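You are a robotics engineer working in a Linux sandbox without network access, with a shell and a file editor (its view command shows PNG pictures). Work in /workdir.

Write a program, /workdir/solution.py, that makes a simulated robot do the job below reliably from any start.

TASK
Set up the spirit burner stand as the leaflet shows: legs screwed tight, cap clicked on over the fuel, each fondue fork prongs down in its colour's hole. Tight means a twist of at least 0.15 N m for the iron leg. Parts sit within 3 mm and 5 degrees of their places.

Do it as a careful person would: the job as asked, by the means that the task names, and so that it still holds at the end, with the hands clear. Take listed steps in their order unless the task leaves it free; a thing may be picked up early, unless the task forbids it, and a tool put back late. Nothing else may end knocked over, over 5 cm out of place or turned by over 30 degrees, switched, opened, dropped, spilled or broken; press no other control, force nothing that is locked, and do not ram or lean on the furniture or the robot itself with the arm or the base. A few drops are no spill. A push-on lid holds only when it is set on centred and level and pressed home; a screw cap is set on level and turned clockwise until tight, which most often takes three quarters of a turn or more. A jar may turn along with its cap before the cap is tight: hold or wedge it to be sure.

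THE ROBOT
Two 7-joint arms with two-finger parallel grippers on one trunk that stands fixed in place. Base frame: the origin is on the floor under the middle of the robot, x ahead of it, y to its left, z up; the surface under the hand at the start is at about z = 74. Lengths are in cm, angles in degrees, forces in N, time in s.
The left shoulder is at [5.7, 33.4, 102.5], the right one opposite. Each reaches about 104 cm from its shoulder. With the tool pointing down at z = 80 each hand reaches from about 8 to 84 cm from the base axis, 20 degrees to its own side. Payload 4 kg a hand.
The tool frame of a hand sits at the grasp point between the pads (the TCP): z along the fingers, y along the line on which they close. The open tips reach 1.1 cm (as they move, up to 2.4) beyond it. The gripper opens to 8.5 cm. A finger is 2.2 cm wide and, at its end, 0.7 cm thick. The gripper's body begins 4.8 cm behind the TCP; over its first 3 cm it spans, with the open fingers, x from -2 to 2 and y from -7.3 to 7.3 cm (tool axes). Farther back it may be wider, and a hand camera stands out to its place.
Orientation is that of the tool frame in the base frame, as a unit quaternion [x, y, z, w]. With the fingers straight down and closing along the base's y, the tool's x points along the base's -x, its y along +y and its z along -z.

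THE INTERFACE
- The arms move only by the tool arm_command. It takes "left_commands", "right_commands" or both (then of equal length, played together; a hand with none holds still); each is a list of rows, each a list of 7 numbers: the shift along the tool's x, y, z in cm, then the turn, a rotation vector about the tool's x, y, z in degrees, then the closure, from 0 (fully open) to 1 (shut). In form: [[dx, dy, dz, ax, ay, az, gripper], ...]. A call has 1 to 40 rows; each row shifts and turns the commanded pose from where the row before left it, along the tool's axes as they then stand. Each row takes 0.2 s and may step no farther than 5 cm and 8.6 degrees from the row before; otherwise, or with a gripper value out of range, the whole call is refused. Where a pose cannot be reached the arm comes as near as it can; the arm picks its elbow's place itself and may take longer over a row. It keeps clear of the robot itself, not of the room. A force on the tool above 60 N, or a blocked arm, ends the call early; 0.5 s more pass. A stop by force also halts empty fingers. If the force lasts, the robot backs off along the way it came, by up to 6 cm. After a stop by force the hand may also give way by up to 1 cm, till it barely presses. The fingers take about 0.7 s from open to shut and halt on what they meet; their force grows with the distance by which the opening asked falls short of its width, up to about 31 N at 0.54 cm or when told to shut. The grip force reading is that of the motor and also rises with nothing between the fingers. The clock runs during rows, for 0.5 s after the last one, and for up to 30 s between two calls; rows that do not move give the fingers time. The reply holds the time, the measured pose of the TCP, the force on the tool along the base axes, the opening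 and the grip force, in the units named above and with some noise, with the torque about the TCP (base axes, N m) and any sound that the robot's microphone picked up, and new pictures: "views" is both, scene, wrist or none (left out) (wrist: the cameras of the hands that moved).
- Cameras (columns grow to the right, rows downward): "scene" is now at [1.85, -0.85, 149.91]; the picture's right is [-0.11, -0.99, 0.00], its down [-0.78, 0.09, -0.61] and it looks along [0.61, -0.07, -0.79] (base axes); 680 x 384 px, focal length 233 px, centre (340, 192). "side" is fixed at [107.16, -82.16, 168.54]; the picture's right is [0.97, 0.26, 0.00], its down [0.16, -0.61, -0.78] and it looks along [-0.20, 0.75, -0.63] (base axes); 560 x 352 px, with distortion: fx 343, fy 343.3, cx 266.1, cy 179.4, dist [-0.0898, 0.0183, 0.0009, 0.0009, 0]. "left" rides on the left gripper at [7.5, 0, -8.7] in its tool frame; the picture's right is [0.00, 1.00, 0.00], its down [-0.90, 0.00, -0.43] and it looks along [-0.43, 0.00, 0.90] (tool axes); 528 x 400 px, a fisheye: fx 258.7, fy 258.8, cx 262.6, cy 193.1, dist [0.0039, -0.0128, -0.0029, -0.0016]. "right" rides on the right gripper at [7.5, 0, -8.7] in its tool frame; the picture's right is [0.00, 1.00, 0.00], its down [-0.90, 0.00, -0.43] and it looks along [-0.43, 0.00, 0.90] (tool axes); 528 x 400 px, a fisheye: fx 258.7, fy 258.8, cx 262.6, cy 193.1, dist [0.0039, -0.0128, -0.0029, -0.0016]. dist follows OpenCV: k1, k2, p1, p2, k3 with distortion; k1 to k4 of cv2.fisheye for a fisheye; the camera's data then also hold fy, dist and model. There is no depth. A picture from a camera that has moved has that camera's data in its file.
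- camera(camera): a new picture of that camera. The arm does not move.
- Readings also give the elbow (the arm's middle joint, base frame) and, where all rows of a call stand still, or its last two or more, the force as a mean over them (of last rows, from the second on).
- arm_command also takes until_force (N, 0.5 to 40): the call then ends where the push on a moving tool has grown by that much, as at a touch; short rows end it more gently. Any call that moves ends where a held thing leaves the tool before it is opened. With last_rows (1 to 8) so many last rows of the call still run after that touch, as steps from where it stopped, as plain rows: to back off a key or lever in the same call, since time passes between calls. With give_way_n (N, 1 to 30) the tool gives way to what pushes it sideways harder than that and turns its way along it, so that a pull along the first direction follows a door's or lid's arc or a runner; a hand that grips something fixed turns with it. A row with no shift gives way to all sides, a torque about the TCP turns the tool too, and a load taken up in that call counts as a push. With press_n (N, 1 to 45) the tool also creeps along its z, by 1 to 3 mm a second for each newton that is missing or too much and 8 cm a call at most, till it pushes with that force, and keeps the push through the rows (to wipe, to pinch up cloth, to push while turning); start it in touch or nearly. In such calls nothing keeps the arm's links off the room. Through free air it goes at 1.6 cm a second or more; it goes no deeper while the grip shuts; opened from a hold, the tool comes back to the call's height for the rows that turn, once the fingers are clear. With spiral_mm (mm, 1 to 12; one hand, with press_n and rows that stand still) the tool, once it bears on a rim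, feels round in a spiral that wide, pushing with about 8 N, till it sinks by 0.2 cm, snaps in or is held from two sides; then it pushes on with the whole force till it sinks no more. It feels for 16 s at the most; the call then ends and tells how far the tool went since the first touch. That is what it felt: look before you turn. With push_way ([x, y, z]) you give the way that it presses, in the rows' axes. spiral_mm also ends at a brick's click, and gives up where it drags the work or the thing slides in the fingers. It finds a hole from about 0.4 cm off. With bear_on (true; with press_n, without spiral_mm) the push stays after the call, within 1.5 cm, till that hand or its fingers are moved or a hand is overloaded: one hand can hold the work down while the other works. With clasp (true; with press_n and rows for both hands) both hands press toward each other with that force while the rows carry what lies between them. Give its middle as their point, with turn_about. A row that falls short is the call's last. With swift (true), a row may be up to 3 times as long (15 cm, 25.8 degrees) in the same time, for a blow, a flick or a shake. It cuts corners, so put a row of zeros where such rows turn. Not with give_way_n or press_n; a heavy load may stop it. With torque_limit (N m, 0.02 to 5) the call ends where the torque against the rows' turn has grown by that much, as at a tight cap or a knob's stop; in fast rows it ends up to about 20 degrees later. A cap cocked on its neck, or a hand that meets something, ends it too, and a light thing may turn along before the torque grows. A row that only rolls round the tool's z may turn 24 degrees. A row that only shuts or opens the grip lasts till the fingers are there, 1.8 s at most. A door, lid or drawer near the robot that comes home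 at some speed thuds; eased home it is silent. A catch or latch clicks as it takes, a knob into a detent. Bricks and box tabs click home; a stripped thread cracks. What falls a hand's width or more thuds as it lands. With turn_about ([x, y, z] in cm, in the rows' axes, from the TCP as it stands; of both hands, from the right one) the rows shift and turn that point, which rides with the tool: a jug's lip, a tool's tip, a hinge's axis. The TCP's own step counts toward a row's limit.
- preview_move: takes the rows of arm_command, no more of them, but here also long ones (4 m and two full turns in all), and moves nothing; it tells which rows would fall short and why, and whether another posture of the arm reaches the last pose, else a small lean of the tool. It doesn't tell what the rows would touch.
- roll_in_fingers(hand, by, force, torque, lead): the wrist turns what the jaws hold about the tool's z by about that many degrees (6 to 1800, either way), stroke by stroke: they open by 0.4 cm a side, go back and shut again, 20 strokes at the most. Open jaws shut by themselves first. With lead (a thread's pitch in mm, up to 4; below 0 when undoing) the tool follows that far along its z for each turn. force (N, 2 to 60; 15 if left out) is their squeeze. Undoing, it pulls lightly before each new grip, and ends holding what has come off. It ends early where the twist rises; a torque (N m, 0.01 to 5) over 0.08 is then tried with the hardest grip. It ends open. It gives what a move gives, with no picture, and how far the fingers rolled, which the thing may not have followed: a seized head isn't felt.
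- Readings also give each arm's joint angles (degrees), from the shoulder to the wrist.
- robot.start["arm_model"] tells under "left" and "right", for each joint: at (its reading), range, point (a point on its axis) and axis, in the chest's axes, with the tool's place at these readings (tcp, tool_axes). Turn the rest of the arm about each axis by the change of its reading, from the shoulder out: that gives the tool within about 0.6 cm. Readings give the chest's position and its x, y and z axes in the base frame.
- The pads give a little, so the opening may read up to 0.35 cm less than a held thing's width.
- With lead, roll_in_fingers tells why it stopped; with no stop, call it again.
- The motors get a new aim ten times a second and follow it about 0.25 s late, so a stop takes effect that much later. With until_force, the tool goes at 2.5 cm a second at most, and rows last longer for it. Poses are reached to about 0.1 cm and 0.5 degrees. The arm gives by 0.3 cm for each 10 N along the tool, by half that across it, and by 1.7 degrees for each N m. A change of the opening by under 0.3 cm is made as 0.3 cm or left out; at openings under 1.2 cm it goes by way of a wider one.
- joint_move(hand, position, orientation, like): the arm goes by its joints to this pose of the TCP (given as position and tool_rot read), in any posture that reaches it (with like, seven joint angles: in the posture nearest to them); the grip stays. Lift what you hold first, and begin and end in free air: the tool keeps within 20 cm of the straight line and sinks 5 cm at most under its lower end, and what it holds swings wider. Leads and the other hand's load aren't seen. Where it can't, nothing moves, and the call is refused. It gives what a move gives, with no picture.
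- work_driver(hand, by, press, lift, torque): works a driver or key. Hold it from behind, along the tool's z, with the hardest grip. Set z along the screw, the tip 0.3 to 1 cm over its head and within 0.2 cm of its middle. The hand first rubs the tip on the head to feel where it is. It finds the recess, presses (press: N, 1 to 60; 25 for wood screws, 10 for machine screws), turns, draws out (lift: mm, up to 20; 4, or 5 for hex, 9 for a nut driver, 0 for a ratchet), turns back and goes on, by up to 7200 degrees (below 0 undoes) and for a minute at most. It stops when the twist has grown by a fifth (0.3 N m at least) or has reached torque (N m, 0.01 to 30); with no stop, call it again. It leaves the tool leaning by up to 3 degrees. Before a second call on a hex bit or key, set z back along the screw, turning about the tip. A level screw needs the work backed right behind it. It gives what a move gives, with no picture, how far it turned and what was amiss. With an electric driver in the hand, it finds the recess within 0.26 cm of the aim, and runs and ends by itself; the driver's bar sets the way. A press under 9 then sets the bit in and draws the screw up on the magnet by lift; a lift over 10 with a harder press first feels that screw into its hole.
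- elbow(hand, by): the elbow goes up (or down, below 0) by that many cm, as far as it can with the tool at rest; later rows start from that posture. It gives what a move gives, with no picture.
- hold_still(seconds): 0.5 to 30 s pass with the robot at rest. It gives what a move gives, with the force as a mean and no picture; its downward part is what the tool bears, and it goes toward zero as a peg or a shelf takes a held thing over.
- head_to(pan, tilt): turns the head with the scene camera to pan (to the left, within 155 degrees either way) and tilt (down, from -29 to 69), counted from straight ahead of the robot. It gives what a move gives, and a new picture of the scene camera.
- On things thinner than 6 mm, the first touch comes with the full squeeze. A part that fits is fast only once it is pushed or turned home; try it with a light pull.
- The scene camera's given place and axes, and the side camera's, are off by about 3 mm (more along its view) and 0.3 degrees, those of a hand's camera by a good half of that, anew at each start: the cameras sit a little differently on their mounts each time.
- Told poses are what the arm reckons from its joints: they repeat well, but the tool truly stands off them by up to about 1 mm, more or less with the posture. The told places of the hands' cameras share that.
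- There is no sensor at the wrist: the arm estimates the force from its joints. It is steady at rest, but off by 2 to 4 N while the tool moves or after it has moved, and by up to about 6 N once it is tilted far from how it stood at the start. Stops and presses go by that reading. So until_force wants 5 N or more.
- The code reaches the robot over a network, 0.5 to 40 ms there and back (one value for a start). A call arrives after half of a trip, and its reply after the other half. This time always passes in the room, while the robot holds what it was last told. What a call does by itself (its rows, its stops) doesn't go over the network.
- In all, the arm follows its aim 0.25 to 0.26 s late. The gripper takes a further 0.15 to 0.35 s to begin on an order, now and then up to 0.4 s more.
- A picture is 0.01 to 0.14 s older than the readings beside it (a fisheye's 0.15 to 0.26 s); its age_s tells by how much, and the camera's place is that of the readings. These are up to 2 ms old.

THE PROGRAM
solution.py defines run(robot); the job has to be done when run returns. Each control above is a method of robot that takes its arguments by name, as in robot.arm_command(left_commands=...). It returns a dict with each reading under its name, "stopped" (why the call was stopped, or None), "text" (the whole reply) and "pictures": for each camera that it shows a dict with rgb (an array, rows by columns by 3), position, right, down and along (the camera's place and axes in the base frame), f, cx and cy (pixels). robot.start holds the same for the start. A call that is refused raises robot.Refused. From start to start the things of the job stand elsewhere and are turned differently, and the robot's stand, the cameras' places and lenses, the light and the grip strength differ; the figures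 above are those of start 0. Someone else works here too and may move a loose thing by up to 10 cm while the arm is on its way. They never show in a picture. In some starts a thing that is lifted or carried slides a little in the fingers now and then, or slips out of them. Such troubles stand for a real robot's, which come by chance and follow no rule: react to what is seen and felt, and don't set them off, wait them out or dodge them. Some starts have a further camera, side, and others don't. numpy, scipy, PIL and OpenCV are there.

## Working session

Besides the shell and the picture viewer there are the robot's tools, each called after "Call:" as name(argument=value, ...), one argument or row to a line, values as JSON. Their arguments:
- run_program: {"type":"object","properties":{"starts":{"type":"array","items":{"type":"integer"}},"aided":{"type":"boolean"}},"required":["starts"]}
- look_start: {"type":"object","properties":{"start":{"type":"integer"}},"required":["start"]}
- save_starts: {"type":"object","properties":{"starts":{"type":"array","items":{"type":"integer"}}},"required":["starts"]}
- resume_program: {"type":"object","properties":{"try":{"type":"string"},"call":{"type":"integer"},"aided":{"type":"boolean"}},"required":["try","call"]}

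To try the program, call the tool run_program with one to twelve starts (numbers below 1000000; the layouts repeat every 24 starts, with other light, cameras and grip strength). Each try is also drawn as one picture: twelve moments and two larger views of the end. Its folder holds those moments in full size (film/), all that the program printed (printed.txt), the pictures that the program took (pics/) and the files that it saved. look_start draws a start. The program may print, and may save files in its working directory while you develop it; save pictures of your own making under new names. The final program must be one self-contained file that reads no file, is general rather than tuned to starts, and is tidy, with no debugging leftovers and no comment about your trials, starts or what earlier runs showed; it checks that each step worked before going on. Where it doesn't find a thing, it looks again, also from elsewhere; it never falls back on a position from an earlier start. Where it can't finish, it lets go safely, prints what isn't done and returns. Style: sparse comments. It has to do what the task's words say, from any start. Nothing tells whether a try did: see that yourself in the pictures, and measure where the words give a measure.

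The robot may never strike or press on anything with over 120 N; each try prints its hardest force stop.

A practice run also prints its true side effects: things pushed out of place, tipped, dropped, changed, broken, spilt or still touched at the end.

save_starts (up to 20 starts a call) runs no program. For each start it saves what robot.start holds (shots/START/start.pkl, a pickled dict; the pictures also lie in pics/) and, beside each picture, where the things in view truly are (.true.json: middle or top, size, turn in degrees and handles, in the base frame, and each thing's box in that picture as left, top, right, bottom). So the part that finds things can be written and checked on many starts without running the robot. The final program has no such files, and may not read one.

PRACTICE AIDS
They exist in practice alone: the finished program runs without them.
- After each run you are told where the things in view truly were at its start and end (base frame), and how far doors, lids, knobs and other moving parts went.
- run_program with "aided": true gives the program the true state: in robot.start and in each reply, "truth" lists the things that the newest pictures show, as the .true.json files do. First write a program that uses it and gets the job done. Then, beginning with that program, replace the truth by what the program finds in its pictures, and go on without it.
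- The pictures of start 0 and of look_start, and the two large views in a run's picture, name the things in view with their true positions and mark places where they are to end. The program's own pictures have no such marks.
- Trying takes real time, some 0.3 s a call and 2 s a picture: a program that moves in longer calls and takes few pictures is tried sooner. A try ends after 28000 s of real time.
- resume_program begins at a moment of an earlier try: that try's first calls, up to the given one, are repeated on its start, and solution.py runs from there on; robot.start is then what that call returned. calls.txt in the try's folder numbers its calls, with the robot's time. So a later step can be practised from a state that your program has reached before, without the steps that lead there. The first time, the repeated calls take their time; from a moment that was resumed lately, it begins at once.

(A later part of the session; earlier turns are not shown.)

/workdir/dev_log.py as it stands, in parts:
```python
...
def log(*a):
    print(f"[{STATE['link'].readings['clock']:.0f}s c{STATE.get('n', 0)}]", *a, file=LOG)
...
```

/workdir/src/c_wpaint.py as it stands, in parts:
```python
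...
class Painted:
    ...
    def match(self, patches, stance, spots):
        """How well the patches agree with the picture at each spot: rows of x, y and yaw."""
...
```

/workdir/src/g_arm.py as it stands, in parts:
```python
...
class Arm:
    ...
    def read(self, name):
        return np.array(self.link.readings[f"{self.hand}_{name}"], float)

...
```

View /workdir/v/a.png

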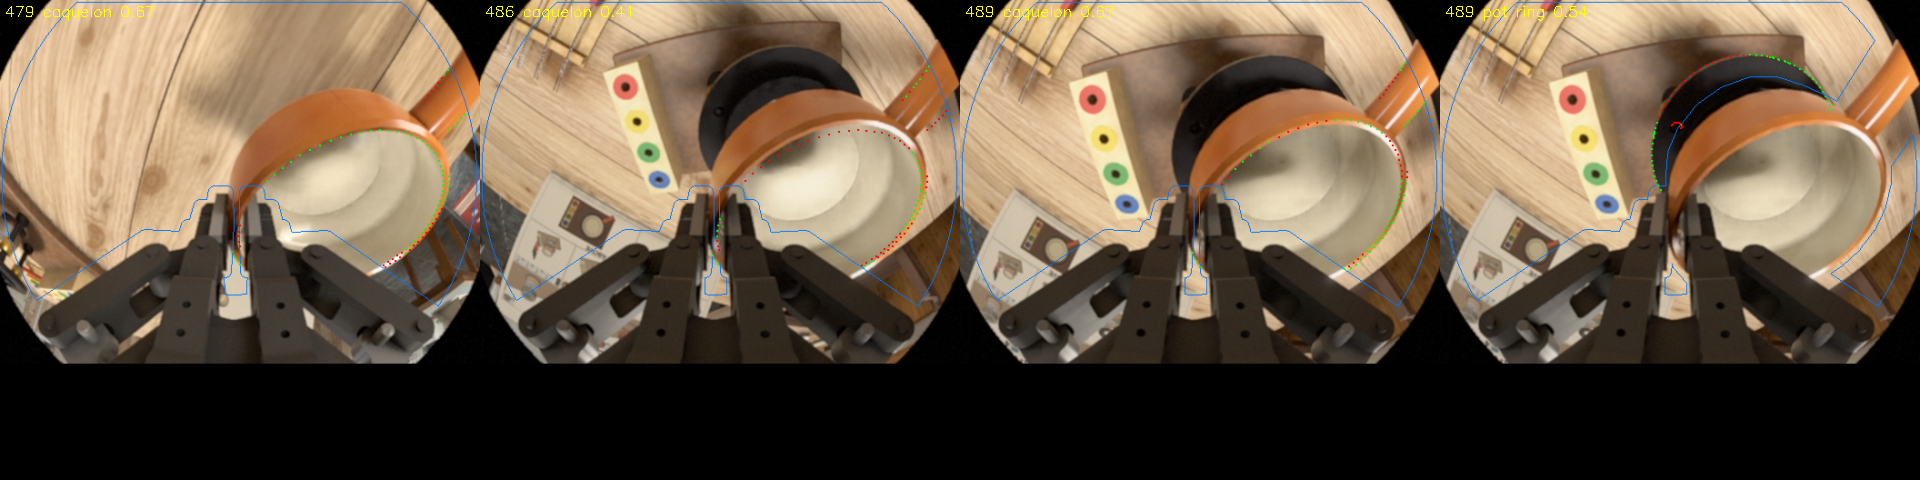

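```bash
cd /workdir && for f in runs/02[2-8]*/log.txt; do grep -A2 "left the tool" $f | awk -v f=$f '/left the tool/{l=$0; getline; if ($0 !~ /slipped|SWING|heard/) print f, substr(l,1,60), "||", substr($0,1,110)}'; done; echo; python - <<'E'
import glob,re
# accepted in-hand slides for legs
for f in sorted(glob.glob('runs/02[2-8]*/log.txt')):
    L=open(f).read().split('\n')
    rows={}
    for l in L:
        m=re.match(r'\[\d+s c(\d+)\]\s+fit (leg \d) hand ([\d.]+)/\d+ \[(.*?)\]',l)
        if m: rows.setdefault(m[1],[]).append((float(m[3]),[float(x) for x in m[4].split()]))
    for c,r in rows.items():
        best=r[0];k=0
        for i,x in enumerate(r[1:]):
            if x[0]>best[0]+.12: best=x;k=i+1
        if k: print(f[5:-8],c,r[0][0],k,best)
E
```

```text
runs/024_start9/log.txt [638s c374]   stopped arm_command stopped in row 5 (right ha || [638s c376]     fit leg 2 hand 0.18/57 [ 0.    0.01  0.02 -0.02  0.    0.  ] sd [0.01 0.04 0.08 0.19 0.15 0.2 
runs/025_start4/log.txt [583s c353]   stopped arm_command stopped in row 5 (left han || [584s c355]     fit leg 2 hand 0.21/58 [ 0.   -0.01  0.    0.01  0.   -0.  ] sd [0.01 0.04 0.09 0.19 0.15 0.2 
runs/025_start9/log.txt [333s c245]   stopped arm_command stopped in row 5 (right ha || [334s c247]     fit leg 1 hand 0.20/56 [-0.    0.01 -0.02 -0.01  0.    0.  ] sd [0.01 0.04 0.06 0.2  0.15 0.2 
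runs/027_start23/log.txt [393s c310]   stopped arm_command stopped in row 4 (left han || [394s c312]     fit leg 1 hand 0.24/55 [-0.    0.02 -0.02 -0.01  0.   -0.  ] sd [0.01 0.03 0.06 0.19 0.15 0.2 
runs/028_start8/log.txt [878s c472]   stopped arm_command stopped in row 5 (left han || [879s c474]     fit leg 3 hand 0.14/63 [0.   0.   0.01 0.   0.   0.  ] sd [0.01 0.04 0.08 0.2  0.15 0.2 ]

024_start12 315 0.65 1 (0.91, [-0.08, -0.04, -0.49, -0.21, 0.37, -0.01])
024_start12 469 0.54 1 (0.92, [0.19, -0.01, 0.11, -0.0, 2.44, -0.15])
024_start12 504 0.67 1 (0.83, [0.11, 0.02, -0.1, -0.0, 0.88, -0.25])
024_start3 225 0.75 1 (0.99, [-0.17, 0.01, -0.43, -0.14, 1.22, 0.0])
024_start3 257 0.57 1 (0.91, [0.19, -0.01, -0.17, -0.43, -0.41, 0.0])
024_start3 302 0.53 1 (0.89, [0.09, -0.01, -0.16, 0.0, 0.83, -0.0])
024_start3 384 0.81 1 (0.96, [0.15, -0.01, -0.19, 0.0, 0.36, -0.14])
024_start5 325 0.33 1 (0.79, [-0.2, -0.03, -0.26, -0.11, -3.48, -0.0])
024_start5 485 0.5 1 (0.94, [0.14, -0.01, -0.06, 0.52, 0.48, 0.0])
024_start6 387 0.64 1 (0.84, [0.07, -0.01, -0.01, 0.0, 1.12, 0.08])
024_start6 393 0.58 1 (0.91, [-0.11, 0.0, -0.03, 0.08, 1.59, -0.0])
024_start6 505 0.54 1 (0.88, [0.15, -0.01, -0.12, -0.68, 0.07, -0.0])
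024_start7 456 0.81 1 (0.96, [-0.12, -0.01, -0.27, 0.33, 0.89, -0.0])
024_start7 485 0.61 1 (0.9, [0.17, -0.01, -0.02, -0.09, 0.24, 0.0])
024_start7 537 0.65 1 (0.81, [0.1, -0.02, -0.12, 0.0, 1.11, 0.24])
024_start7 574 0.74 1 (0.94, [0.12, -0.01, -0.12, -0.46, 0.07, -0.0])
024_start7 624 0.64 1 (0.83, [0.03, -0.01, -0.06, 0.01, 1.7, 0.42])
024_start7 660 0.58 1 (0.98, [0.11, -0.01, -0.08, -0.88, 0.51, -0.0])
024_start8 318 0.62 1 (1.0, [0.17, -0.02, -0.17, -0.67, -0.2, -0.0])
024_start8 398 0.72 1 (0.9, [-0.19, -0.01, 0.01, 0.0, 0.18, -0.06])
024_start8 431 0.74 1 (0.89, [-0.16, -0.01, -0.02, 0.0, 0.02, -0.42])
024_start8 465 0.52 1 (0.92, [0.14, -0.02, -0.12, -0.82, 0.29, -0.0])
024_start9 263 0.67 1 (0.85, [0.14, 0.0, -0.07, 0.11, 0.11, -0.0])
024_start9 313 0.78 1 (0.94, [0.0, 0.01, 0.14, 0.0, 2.36, 0.23])
024_start9 347 0.4 1 (0.82, [-0.17, -0.0, -0.45, 0.87, 1.99, -0.01])
024_start9 376 0.18 3 (0.82, [0.09, -0.08, 0.68, 0.55, 0.34, -0.0])
024_start9 421 0.68 1 (0.88, [-0.11, 0.0, -0.01, 0.0, 0.75, 0.3])
024_start9 456 0.81 1 (0.96, [0.14, -0.0, -0.15, -0.01, 0.42, -0.0])
024_start9 488 0.69 1 (0.82, [0.14, -0.0, -0.1, 0.12, 0.29, 0.0])
025_start0 399 0.76 1 (0.96, [-0.1, 0.01, -0.28, -0.2, 1.41, 0.0])
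025_start1 225 0.76 1 (0.89, [0.06, 0.0, -0.01, -0.0, -0.3, 0.46])
025_start1 339 0.5 1 (0.84, [0.2, -0.01, 0.02, -0.06, 0.68, 0.0])
025_start1 344 0.53 1 (0.74, [0.04, 0.0, -0.2, -0.05, -3.43, -0.0])
025_start1 347 0.48 1 (0.63, [0.12, -0.0, 0.0, 0.02, 2.6, -0.0])
025_start1 430 0.82 1 (0.97, [-0.14, -0.01, -0.33, -0.26, 0.69, -0.0])
025_start10 292 0.74 1 (0.91, [-0.12, -0.01, 0.08, 0.0, -0.09, -0.1])
025_start10 373 0.77 1 (0.95, [0.08, -0.01, -0.19, -0.0, 1.33, -0.3])
025_start10 405 0.54 1 (0.98, [-0.12, -0.01, -0.08, 0.0, 0.68, 0.3])
025_start11 356 0.56 1 (0.79, [-0.01, -0.01, -0.08, 0.01, 0.9, 0.75])
025_start13 296 0.77 1 (0.92, [-0.14, -0.0, -0.02, 0.0, 0.32, -0.24])
025_start13 330 0.68 1 (0.82, [0.1, -0.01, -0.15, -0.5, -0.11, 0.0])
025_start13 488 0.68 1 (0.95, [0.14, -0.0, -0.08, -0.49, 0.09, -0.0])
025_start14 330 0.6 1 (0.92, [-0.06, -0.0, -0.62, -0.02, 0.24, -0.0])
025_start4 243 0.78 1 (0.91, [-0.07, -0.0, -0.11, -0.0, 0.02, -0.2])
025_start4 277 0.68 1 (0.92, [0.19, -0.0, -0.13, -0.1, 0.32, -0.0])
025_start4 355 0.21 1 (0.8, [0.16, 0.01, 1.8, -0.23, 1.23, 0.0])
025_start4 373 0.33 1 (0.56, [-0.0, -0.0, -0.09, -0.29, -1.08, -0.0])
025_start4 486 0.59 1 (0.92, [0.12, -0.01, -0.19, -0.83, 0.1, -0.0])
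025_start4 491 0.61 1 (0.75, [0.1, 0.0, -0.07, 0.55, -0.14, -0.0])
025_start9 247 0.2 3 (0.75, [0.07, 0.01, 0.69, -0.01, 0.12, 0.0])
025_start9 333 0.4 1 (0.85, [-0.16, -0.01, -0.44, 0.99, 1.8, -0.01])
025_start9 363 0.53 1 (0.91, [0.12, 0.0, -0.06, 0.75, 0.33, 0.0])
026_start1 209 0.63 1 (0.87, [0.14, 0.0, -0.05, -0.0, -0.73, 0.13])
026_start1 289 0.6 1 (0.95, [0.11, 0.01, -0.08, -0.0, 0.71, -0.16])
026_start1 323 0.66 1 (0.9, [0.17, -0.01, 0.01, 0.06, 0.58, -0.0])
026_start1 328 0.5 1 (0.73, [0.05, 0.01, -0.19, -0.1, -3.18, -0.0])
026_start1 370 0.73 1 (0.95, [0.13, 0.0, -0.15, 0.0, 0.68, 0.17])
026_start1 405 0.64 1 (0.97, [0.12, 0.01, -0.01, -0.0, -0.37, 0.84])
026_start1 442 0.61 1 (0.99, [0.12, 0.0, -0.21, 0.8, -0.16, -0.0])
026_start16 207 0.5 1 (0.98, [-0.17, -0.01, -0.16, 0.0, -0.24, 0.06])
026_start18 280 0.63 1 (0.96, [0.23, -0.01, -0.31, -0.32, -0.31, -0.0])
026_start18 441 0.52 1 (0.99, [-0.12, -0.01, -0.14, 0.0, 0.7, 0.22])
026_start19 215 0.61 1 (0.9, [0.17, 0.01, -0.19, -0.0, 1.02, -0.16])
026_start19 330 0.72 1 (0.96, [0.15, -0.01, -0.15, -0.37, -0.11, 0.0])
026_start19 373 0.68 1 (0.94, [0.09, -0.01, -0.29, -0.0, 1.04, -0.24])
026_start20 407 0.71 1 (0.92, [-0.08, 0.02, -0.38, 0.24, 0.27, 0.0])
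026_start20 501 0.76 1 (0.93, [-0.11, -0.0, -0.05, -0.0, 0.52, -0.2])
026_start20 537 0.41 1 (0.89, [0.16, -0.0, -0.07, 0.88, 0.58, 0.0])
026_start21 311 0.75 1 (0.88, [0.03, -0.01, -0.01, 0.0, 0.72, 0.82])
026_start21 345 0.57 1 (1.0, [0.15, -0.0, -0.24, -0.48, 0.42, -0.0])
026_start21 428 0.57 1 (0.99, [0.16, -0.0, -0.09, -0.84, -0.22, 0.0])
026_start21 516 0.7 1 (0.99, [0.18, -0.01, -0.18, -0.35, -0.08, -0.0])
026_start22 209 0.71 1 (0.94, [-0.11, -0.01, -0.1, 0.0, -0.19, -0.01])
026_start22 328 0.62 1 (0.83, [0.24, -0.0, -0.0, 0.27, 0.27, -0.0])
026_start22 407 0.6 1 (0.83, [-0.09, -0.01, -0.52, -0.26, 0.24, -0.0])
026_start23 395 0.67 1 (0.92, [-0.09, 0.02, -0.2, 0.1, 0.78, 0.0])
026_start23 504 0.62 1 (0.99, [0.19, 0.0, -0.08, 0.27, 0.17, 0.0])
026_start9 343 0.42 1 (0.96, [-0.11, 0.0, -0.3, 0.19, 3.97, -0.01])
026_start9 372 0.46 1 (0.79, [0.19, -0.0, -0.13, 0.6, 0.5, -0.0])
026_start9 454 0.61 1 (0.86, [-0.1, 0.02, -0.42, 0.54, 0.34, 0.0])
027_start12 234 0.55 1 (0.8, [-0.06, -0.0, -0.54, -0.6, 0.48, 0.0])
027_start12 392 0.52 1 (0.89, [0.16, -0.01, 0.07, -0.01, 2.41, -0.3])
027_start12 424 0.54 1 (0.91, [-0.11, 0.01, 0.6, -0.01, 3.63, -0.39])
027_start12 494 0.62 1 (0.78, [0.1, -0.01, 0.03, -0.0, 0.74, -0.58])
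027_start12 528 0.76 1 (0.97, [0.12, -0.01, -0.19, 0.42, 0.31, 0.0])
027_start16 257 0.7 1 (1.0, [-0.04, -0.0, -0.27, 0.46, -0.64, 0.0])
027_start16 302 0.55 1 (0.95, [-0.12, -0.01, -0.09, 0.0, 0.45, 0.14])
027_start17 246 0.8 1 (1.0, [0.15, -0.01, -0.07, 0.0, 0.57, -0.18])
027_start17 283 0.71 1 (0.86, [0.08, 0.02, -0.04, -0.0, 0.5, 0.11])
027_start17 433 0.56 1 (0.93, [0.18, 0.0, -0.01, 0.66, 0.57, -0.0])
027_start17 554 0.57 1 (0.91, [0.15, -0.0, -0.05, 0.47, 0.58, -0.0])
027_start2 247 0.49 1 (0.81, [0.15, 0.02, -0.01, 0.84, 0.03, 0.0])
027_start20 294 0.59 1 (0.78, [-0.07, 0.01, -0.34, -0.57, 0.59, 0.0])
027_start23 312 0.24 2 (0.87, [0.08, 0.02, 1.15, -0.36, -0.02, -0.0])
027_start5 306 0.72 1 (0.97, [-0.05, 0.01, -0.21, -0.29, 1.17, 0.0])
027_start5 339 0.51 1 (1.0, [0.14, 0.0, -0.06, 0.79, 0.62, 0.0])
027_start5 385 0.53 1 (0.9, [-0.08, -0.0, 0.04, 0.0, -0.01, -0.12])
027_start5 589 0.79 1 (0.95, [0.12, -0.0, -0.07, -0.36, 0.17, -0.0])
027_start6 83 0.62 1 (0.94, [-0.05, -0.01, -0.11, 0.0, 1.18, 0.46])
027_start6 264 0.51 1 (0.69, [0.08, -0.0, 0.12, 0.0, -0.09, 0.64])
027_start6 269 0.56 1 (0.96, [-0.22, -0.0, -0.43, -0.04, 0.54, -0.0])
027_start6 364 0.67 1 (0.89, [0.14, 0.0, 0.03, 0.0, 0.89, 0.24])
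027_start6 370 0.82 1 (0.97, [-0.14, -0.01, -0.24, 0.07, -0.27, -0.0])
027_start6 482 0.8 1 (0.94, [-0.08, 0.0, -0.08, 0.0, -0.08, -0.14])
027_start7 420 0.8 1 (0.93, [0.08, -0.01, -0.06, -0.18, 0.47, -0.0])
027_start7 463 0.65 1 (0.88, [0.22, -0.0, 0.48, 0.01, 7.63, 0.11])
027_start7 500 0.67 2 (0.8, [0.1, 0.02, -0.9, -0.01, 0.51, 0.13])
027_start7 538 0.48 1 (0.96, [0.13, -0.0, -0.17, -1.02, -0.01, -0.0])
027_start7 669 0.75 1 (0.91, [0.14, -0.01, -0.09, -0.39, -0.1, 0.0])
027_start9 354 0.56 1 (0.88, [-0.2, 0.0, -0.04, 0.0, 0.5, 0.05])
027_start9 389 0.54 1 (0.86, [0.16, -0.01, -0.15, -0.72, 0.08, -0.0])
027_start9 433 0.41 1 (0.85, [-0.1, -0.01, -0.14, 0.0, 0.07, -0.03])
027_start9 469 0.71 1 (0.93, [-0.12, 0.0, -0.05, -0.0, -0.02, 0.01])
028_start15 208 0.71 1 (0.85, [0.04, -0.01, -0.09, -0.0, 1.15, -0.1])
028_start17 250 0.6 1 (0.99, [0.09, -0.0, -0.01, 0.94, -0.14, 0.0])
028_start17 332 0.68 1 (0.82, [0.09, 0.01, 0.02, 0.0, 0.51, 0.4])
028_start17 370 0.78 1 (0.93, [0.14, -0.0, -0.08, -0.07, 0.24, 0.0])
028_start17 414 0.66 1 (0.9, [-0.07, -0.0, 0.02, -0.0, 0.29, -0.34])
028_start17 458 0.0 3 (0.67, [0.07, -0.02, 0.63, -0.05, 19.46, 0.01])
028_start17 526 0.58 1 (0.92, [0.18, 0.0, -0.0, 0.52, 0.28, -0.0])
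028_start19 215 0.69 1 (0.93, [0.15, -0.01, -0.13, 0.0, 0.73, 0.15])
028_start19 249 0.56 1 (0.71, [0.04, -0.02, -0.04, -0.0, 1.28, -0.41])
028_start19 255 0.7 1 (0.86, [-0.14, -0.0, -0.28, -0.32, -0.21, 0.01])
028_start19 291 0.78 1 (0.92, [0.15, -0.01, -0.15, 0.27, -0.43, 0.0])
028_start19 368 0.59 1 (0.92, [-0.22, -0.0, -0.46, 0.14, 0.53, -0.0])
028_start19 403 0.81 1 (0.94, [0.12, 0.01, -0.18, 0.49, -0.32, 0.0])
028_start19 444 0.66 1 (0.96, [0.18, -0.0, -0.14, -0.08, 0.13, 0.0])
028_start20 211 0.45 1 (0.7, [-0.1, -0.02, -0.53, -0.38, 0.6, -0.0])
028_start20 281 0.67 1 (0.97, [-0.1, -0.02, 0.01, 0.0, 0.62, -0.28])
028_start20 318 0.62 1 (0.88, [0.05, -0.01, -0.11, 0.79, 0.06, -0.0])
028_start21 207 0.71 1 (0.88, [0.1, -0.01, -0.12, -0.0, 0.55, 0.4])
028_start21 437 0.85 1 (0.99, [0.16, -0.01, -0.25, 0.51, -0.31, -0.0])
028_start23 296 0.72 1 (0.91, [0.12, -0.01, -0.09, 0.0, 0.27, 0.1])
028_start23 330 0.67 1 (0.95, [0.15, 0.0, -0.2, 0.7, -0.37, -0.0])
028_start23 382 0.74 1 (0.94, [-0.12, -0.01, -0.2, 0.32, 0.01, 0.0])
028_start3 330 0.82 1 (0.95, [0.09, -0.0, -0.18, -0.35, 0.29, 0.0])
028_start3 382 0.77 1 (0.91, [-0.15, 0.02, -0.39, 0.21, 0.65, -0.0])
028_start8 279 0.65 1 (0.98, [0.11, -0.02, -0.14, -0.83, -0.69, -0.0])
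028_start8 474 0.14 2 (0.77, [0.09, 0.01, 1.73, -0.25, 2.89, 0.0])
```

```bash
cd /workdir && python vw.py 028_start8 518 530 545 604 && cat src/c_wpaint.py
```

```text
# Ranges of log(red / green), log(blue / green) and log brightness, all relative to the table top.
PAINTS = {
    "wood": ((-0.07, 0.07), (-0.07, 0.05), (-0.5, 0.3)),
    "ground": ((-0.08, 0.2), (-0.2, 0.06), (-0.65, 0.3)),
    "cork": ((0.07, 0.22), (-0.11, 0.05), (-0.9, -0.28)),
    "pine": ((-0.03, 0.09), (-0.24, -0.12), (-0.5, 0.15)),
    "copper": ((0.28, 1.3), (-0.9, -0.08), (-2.4, -0.2)),
    "gel": ((-1.2, -0.35), (0.18, 0.48), (-0.7, 0.3)),
    "grey": ((-0.22, -0.04), (0.1, 0.3), (-0.75, 0.4)),
    "iron": ((-0.25, 0.2), (-0.3, 0.35), (-3.5, -0.85)),
    "hole": ((-0.3, 0.3), (-0.3, 0.35), (-3.5, -0.6)),
    "brass": ((-0.06, 0.3), (-1.3, -0.27), (-1.4, 0.15)),
    "orange": ((0.2, 0.6), (-0.8, -0.18), (-0.9, 0.15)),
    "cream": ((-0.14, -0.03), (-0.03, 0.1), (-0.5, 0.35)),
    "red": ((0.38, 1.2), (-0.12, 0.2), (-1.3, 0.0)),
    "yellow": ((-0.15, 0.15), (-1.4, -0.35), (-0.8, 0.25)),
    "green": ((-0.9, -0.28), (-0.6, -0.12), (-1.3, 0.05)),
    "blue": ((-0.55, -0.15), (0.4, 0.85), (-1.2, 0.05)),
}


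def patch(paint, points, normals=(0, 0, 0)):
    """Points of one paint; with normals they count only where they face the eye."""
    points = np.array(points, float).reshape(-1, 3)
    return paint, points, np.broadcast_to(np.array(normals, float), points.shape)


def around(radius, z, count=12, centre=(0, 0)):
    return vec(*centre, z) + radius * heading(np.arange(count) * 360 / count)


def lattice(xs, ys, zs):
    return np.stack(np.meshgrid(xs, ys, zs), -1).reshape(-1, 3).astype(float)


class Painted:
    """A view as maps of how well each pixel matches each paint."""

    def __init__(self, view, table_colour):
        self.view, self.maps = view, {}
        logs = np.log((view.rgb + 10) / (table_colour + 10)).astype(np.float32)
        self.shades = (logs[..., 0] - logs[..., 1], logs[..., 2] - logs[..., 1], logs.mean(2))

    def map(self, paint):
        if paint not in self.maps:
            off = sum((np.maximum(np.maximum(low - shade, shade - high), 0) / soft) ** 2
                      for shade, (low, high), soft in zip(self.shades, PAINTS[paint], (0.06, 0.06, 0.2)))
            self.maps[paint] = np.exp(-off).astype(np.float32)
        return self.maps[paint]

    def match(self, patches, stance, spots):
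        """How well the patches agree with the picture at each spot: rows of x, y and yaw."""
        R = Rotation.from_rotvec(spots[:, 2:] * UP, degrees=True).as_matrix() @ stance.R
        p = np.c_[spots[:, :2], 0 * spots[:, 0]] + stance.p[2] * UP
        p += Rotation.from_rotvec(spots[:, 2:] * UP, degrees=True).apply(stance.p * [1, 1, 0])
        doubt = np.zeros(len(spots))
        for paint, points, normals in patches:
            points = p[:, None] + points @ R.transpose(0, 2, 1)
            faces = ((self.view.pose.p - points) * (normals @ R.transpose(0, 2, 1))).sum(-1) >= 0
            pixels = self.view.project(points)
            seen = faces & self.view.sees(pixels)
            hits = (self.view.sample(self.map(paint), pixels) * seen).sum(1)
            doubt += (faces.sum(1) + 0.1) / (hits + 0.35 * (faces & ~seen).sum(1) + 0.01)
        return len(patches) / doubt

    def near(self, look, pose):
        """The best match within 2 cm of a pose."""
        point = (pose @ look.stance.inverse() @ look.pivot) * [1, 1, 0]
        steps = np.linspace(-2, 2, 11)
        return self.match(look.keys + look.patches, pose + -point, point + lattice(steps, steps, [-8, -4, 0, 4, 8])).max()

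    def search(self, look, low, high, count=1):
        """The best matches within the corners low and high, as pairs of a score and a pose."""
        stance = Pose(-look.pivot * [1, 1, 0]) @ look.stance
        step = max(look.step, np.sqrt(np.prod(high - low) / 30000))
        spots = lattice(np.arange(low[0], high[0], step), np.arange(low[1], high[1], step), [0])
        score = self.match(look.keys, stance, spots)
        spots = spots[[i for i in np.argsort(-score)[:500] if score[i] > 0.35]]
        if not len(spots):
            return []
        yaws = np.arange(0, look.period, look.turn)
        spots = (spots[:, None] + yaws[:, None] * UP).reshape(-1, 3)
        patches, found = look.keys + look.patches, []
        score = self.match(patches, stance, spots)
        for _ in range(count + 2):
            best = spots[np.argmax(score)]
            score[norm(spots[:, :2] - best[:2]) < 2.5] = 0
            for scale in (0.4, 0.2):
                near = np.arange(-3, 4) * scale
                trials = best + lattice(near * step, near * step, near * look.turn * (len(yaws) > 1))
                fine = self.match(patches, stance, trials)
                best = np.average(trials, 0, np.exp((fine - fine.max()) * 80))
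            found.append((fine.max(), flat([*best[:2], 0], best[2]) @ stance))
        return sorted(found, key=lambda pair: -pair[0])


class Look:
    """How a thing is painted in one stance; the keys look the same at any yaw about the pivot."""

    def __init__(self, keys, patches=(), stance=flat([0, 0, TABLE]), pivot=(0, 0, 0), period=360, turn=10, step=0.6):
        self.keys, self.patches, self.stance = list(keys), list(patches), stance
        self.pivot = stance @ pivot
        self.period, self.turn, self.step = period if patches else turn, turn, step
```

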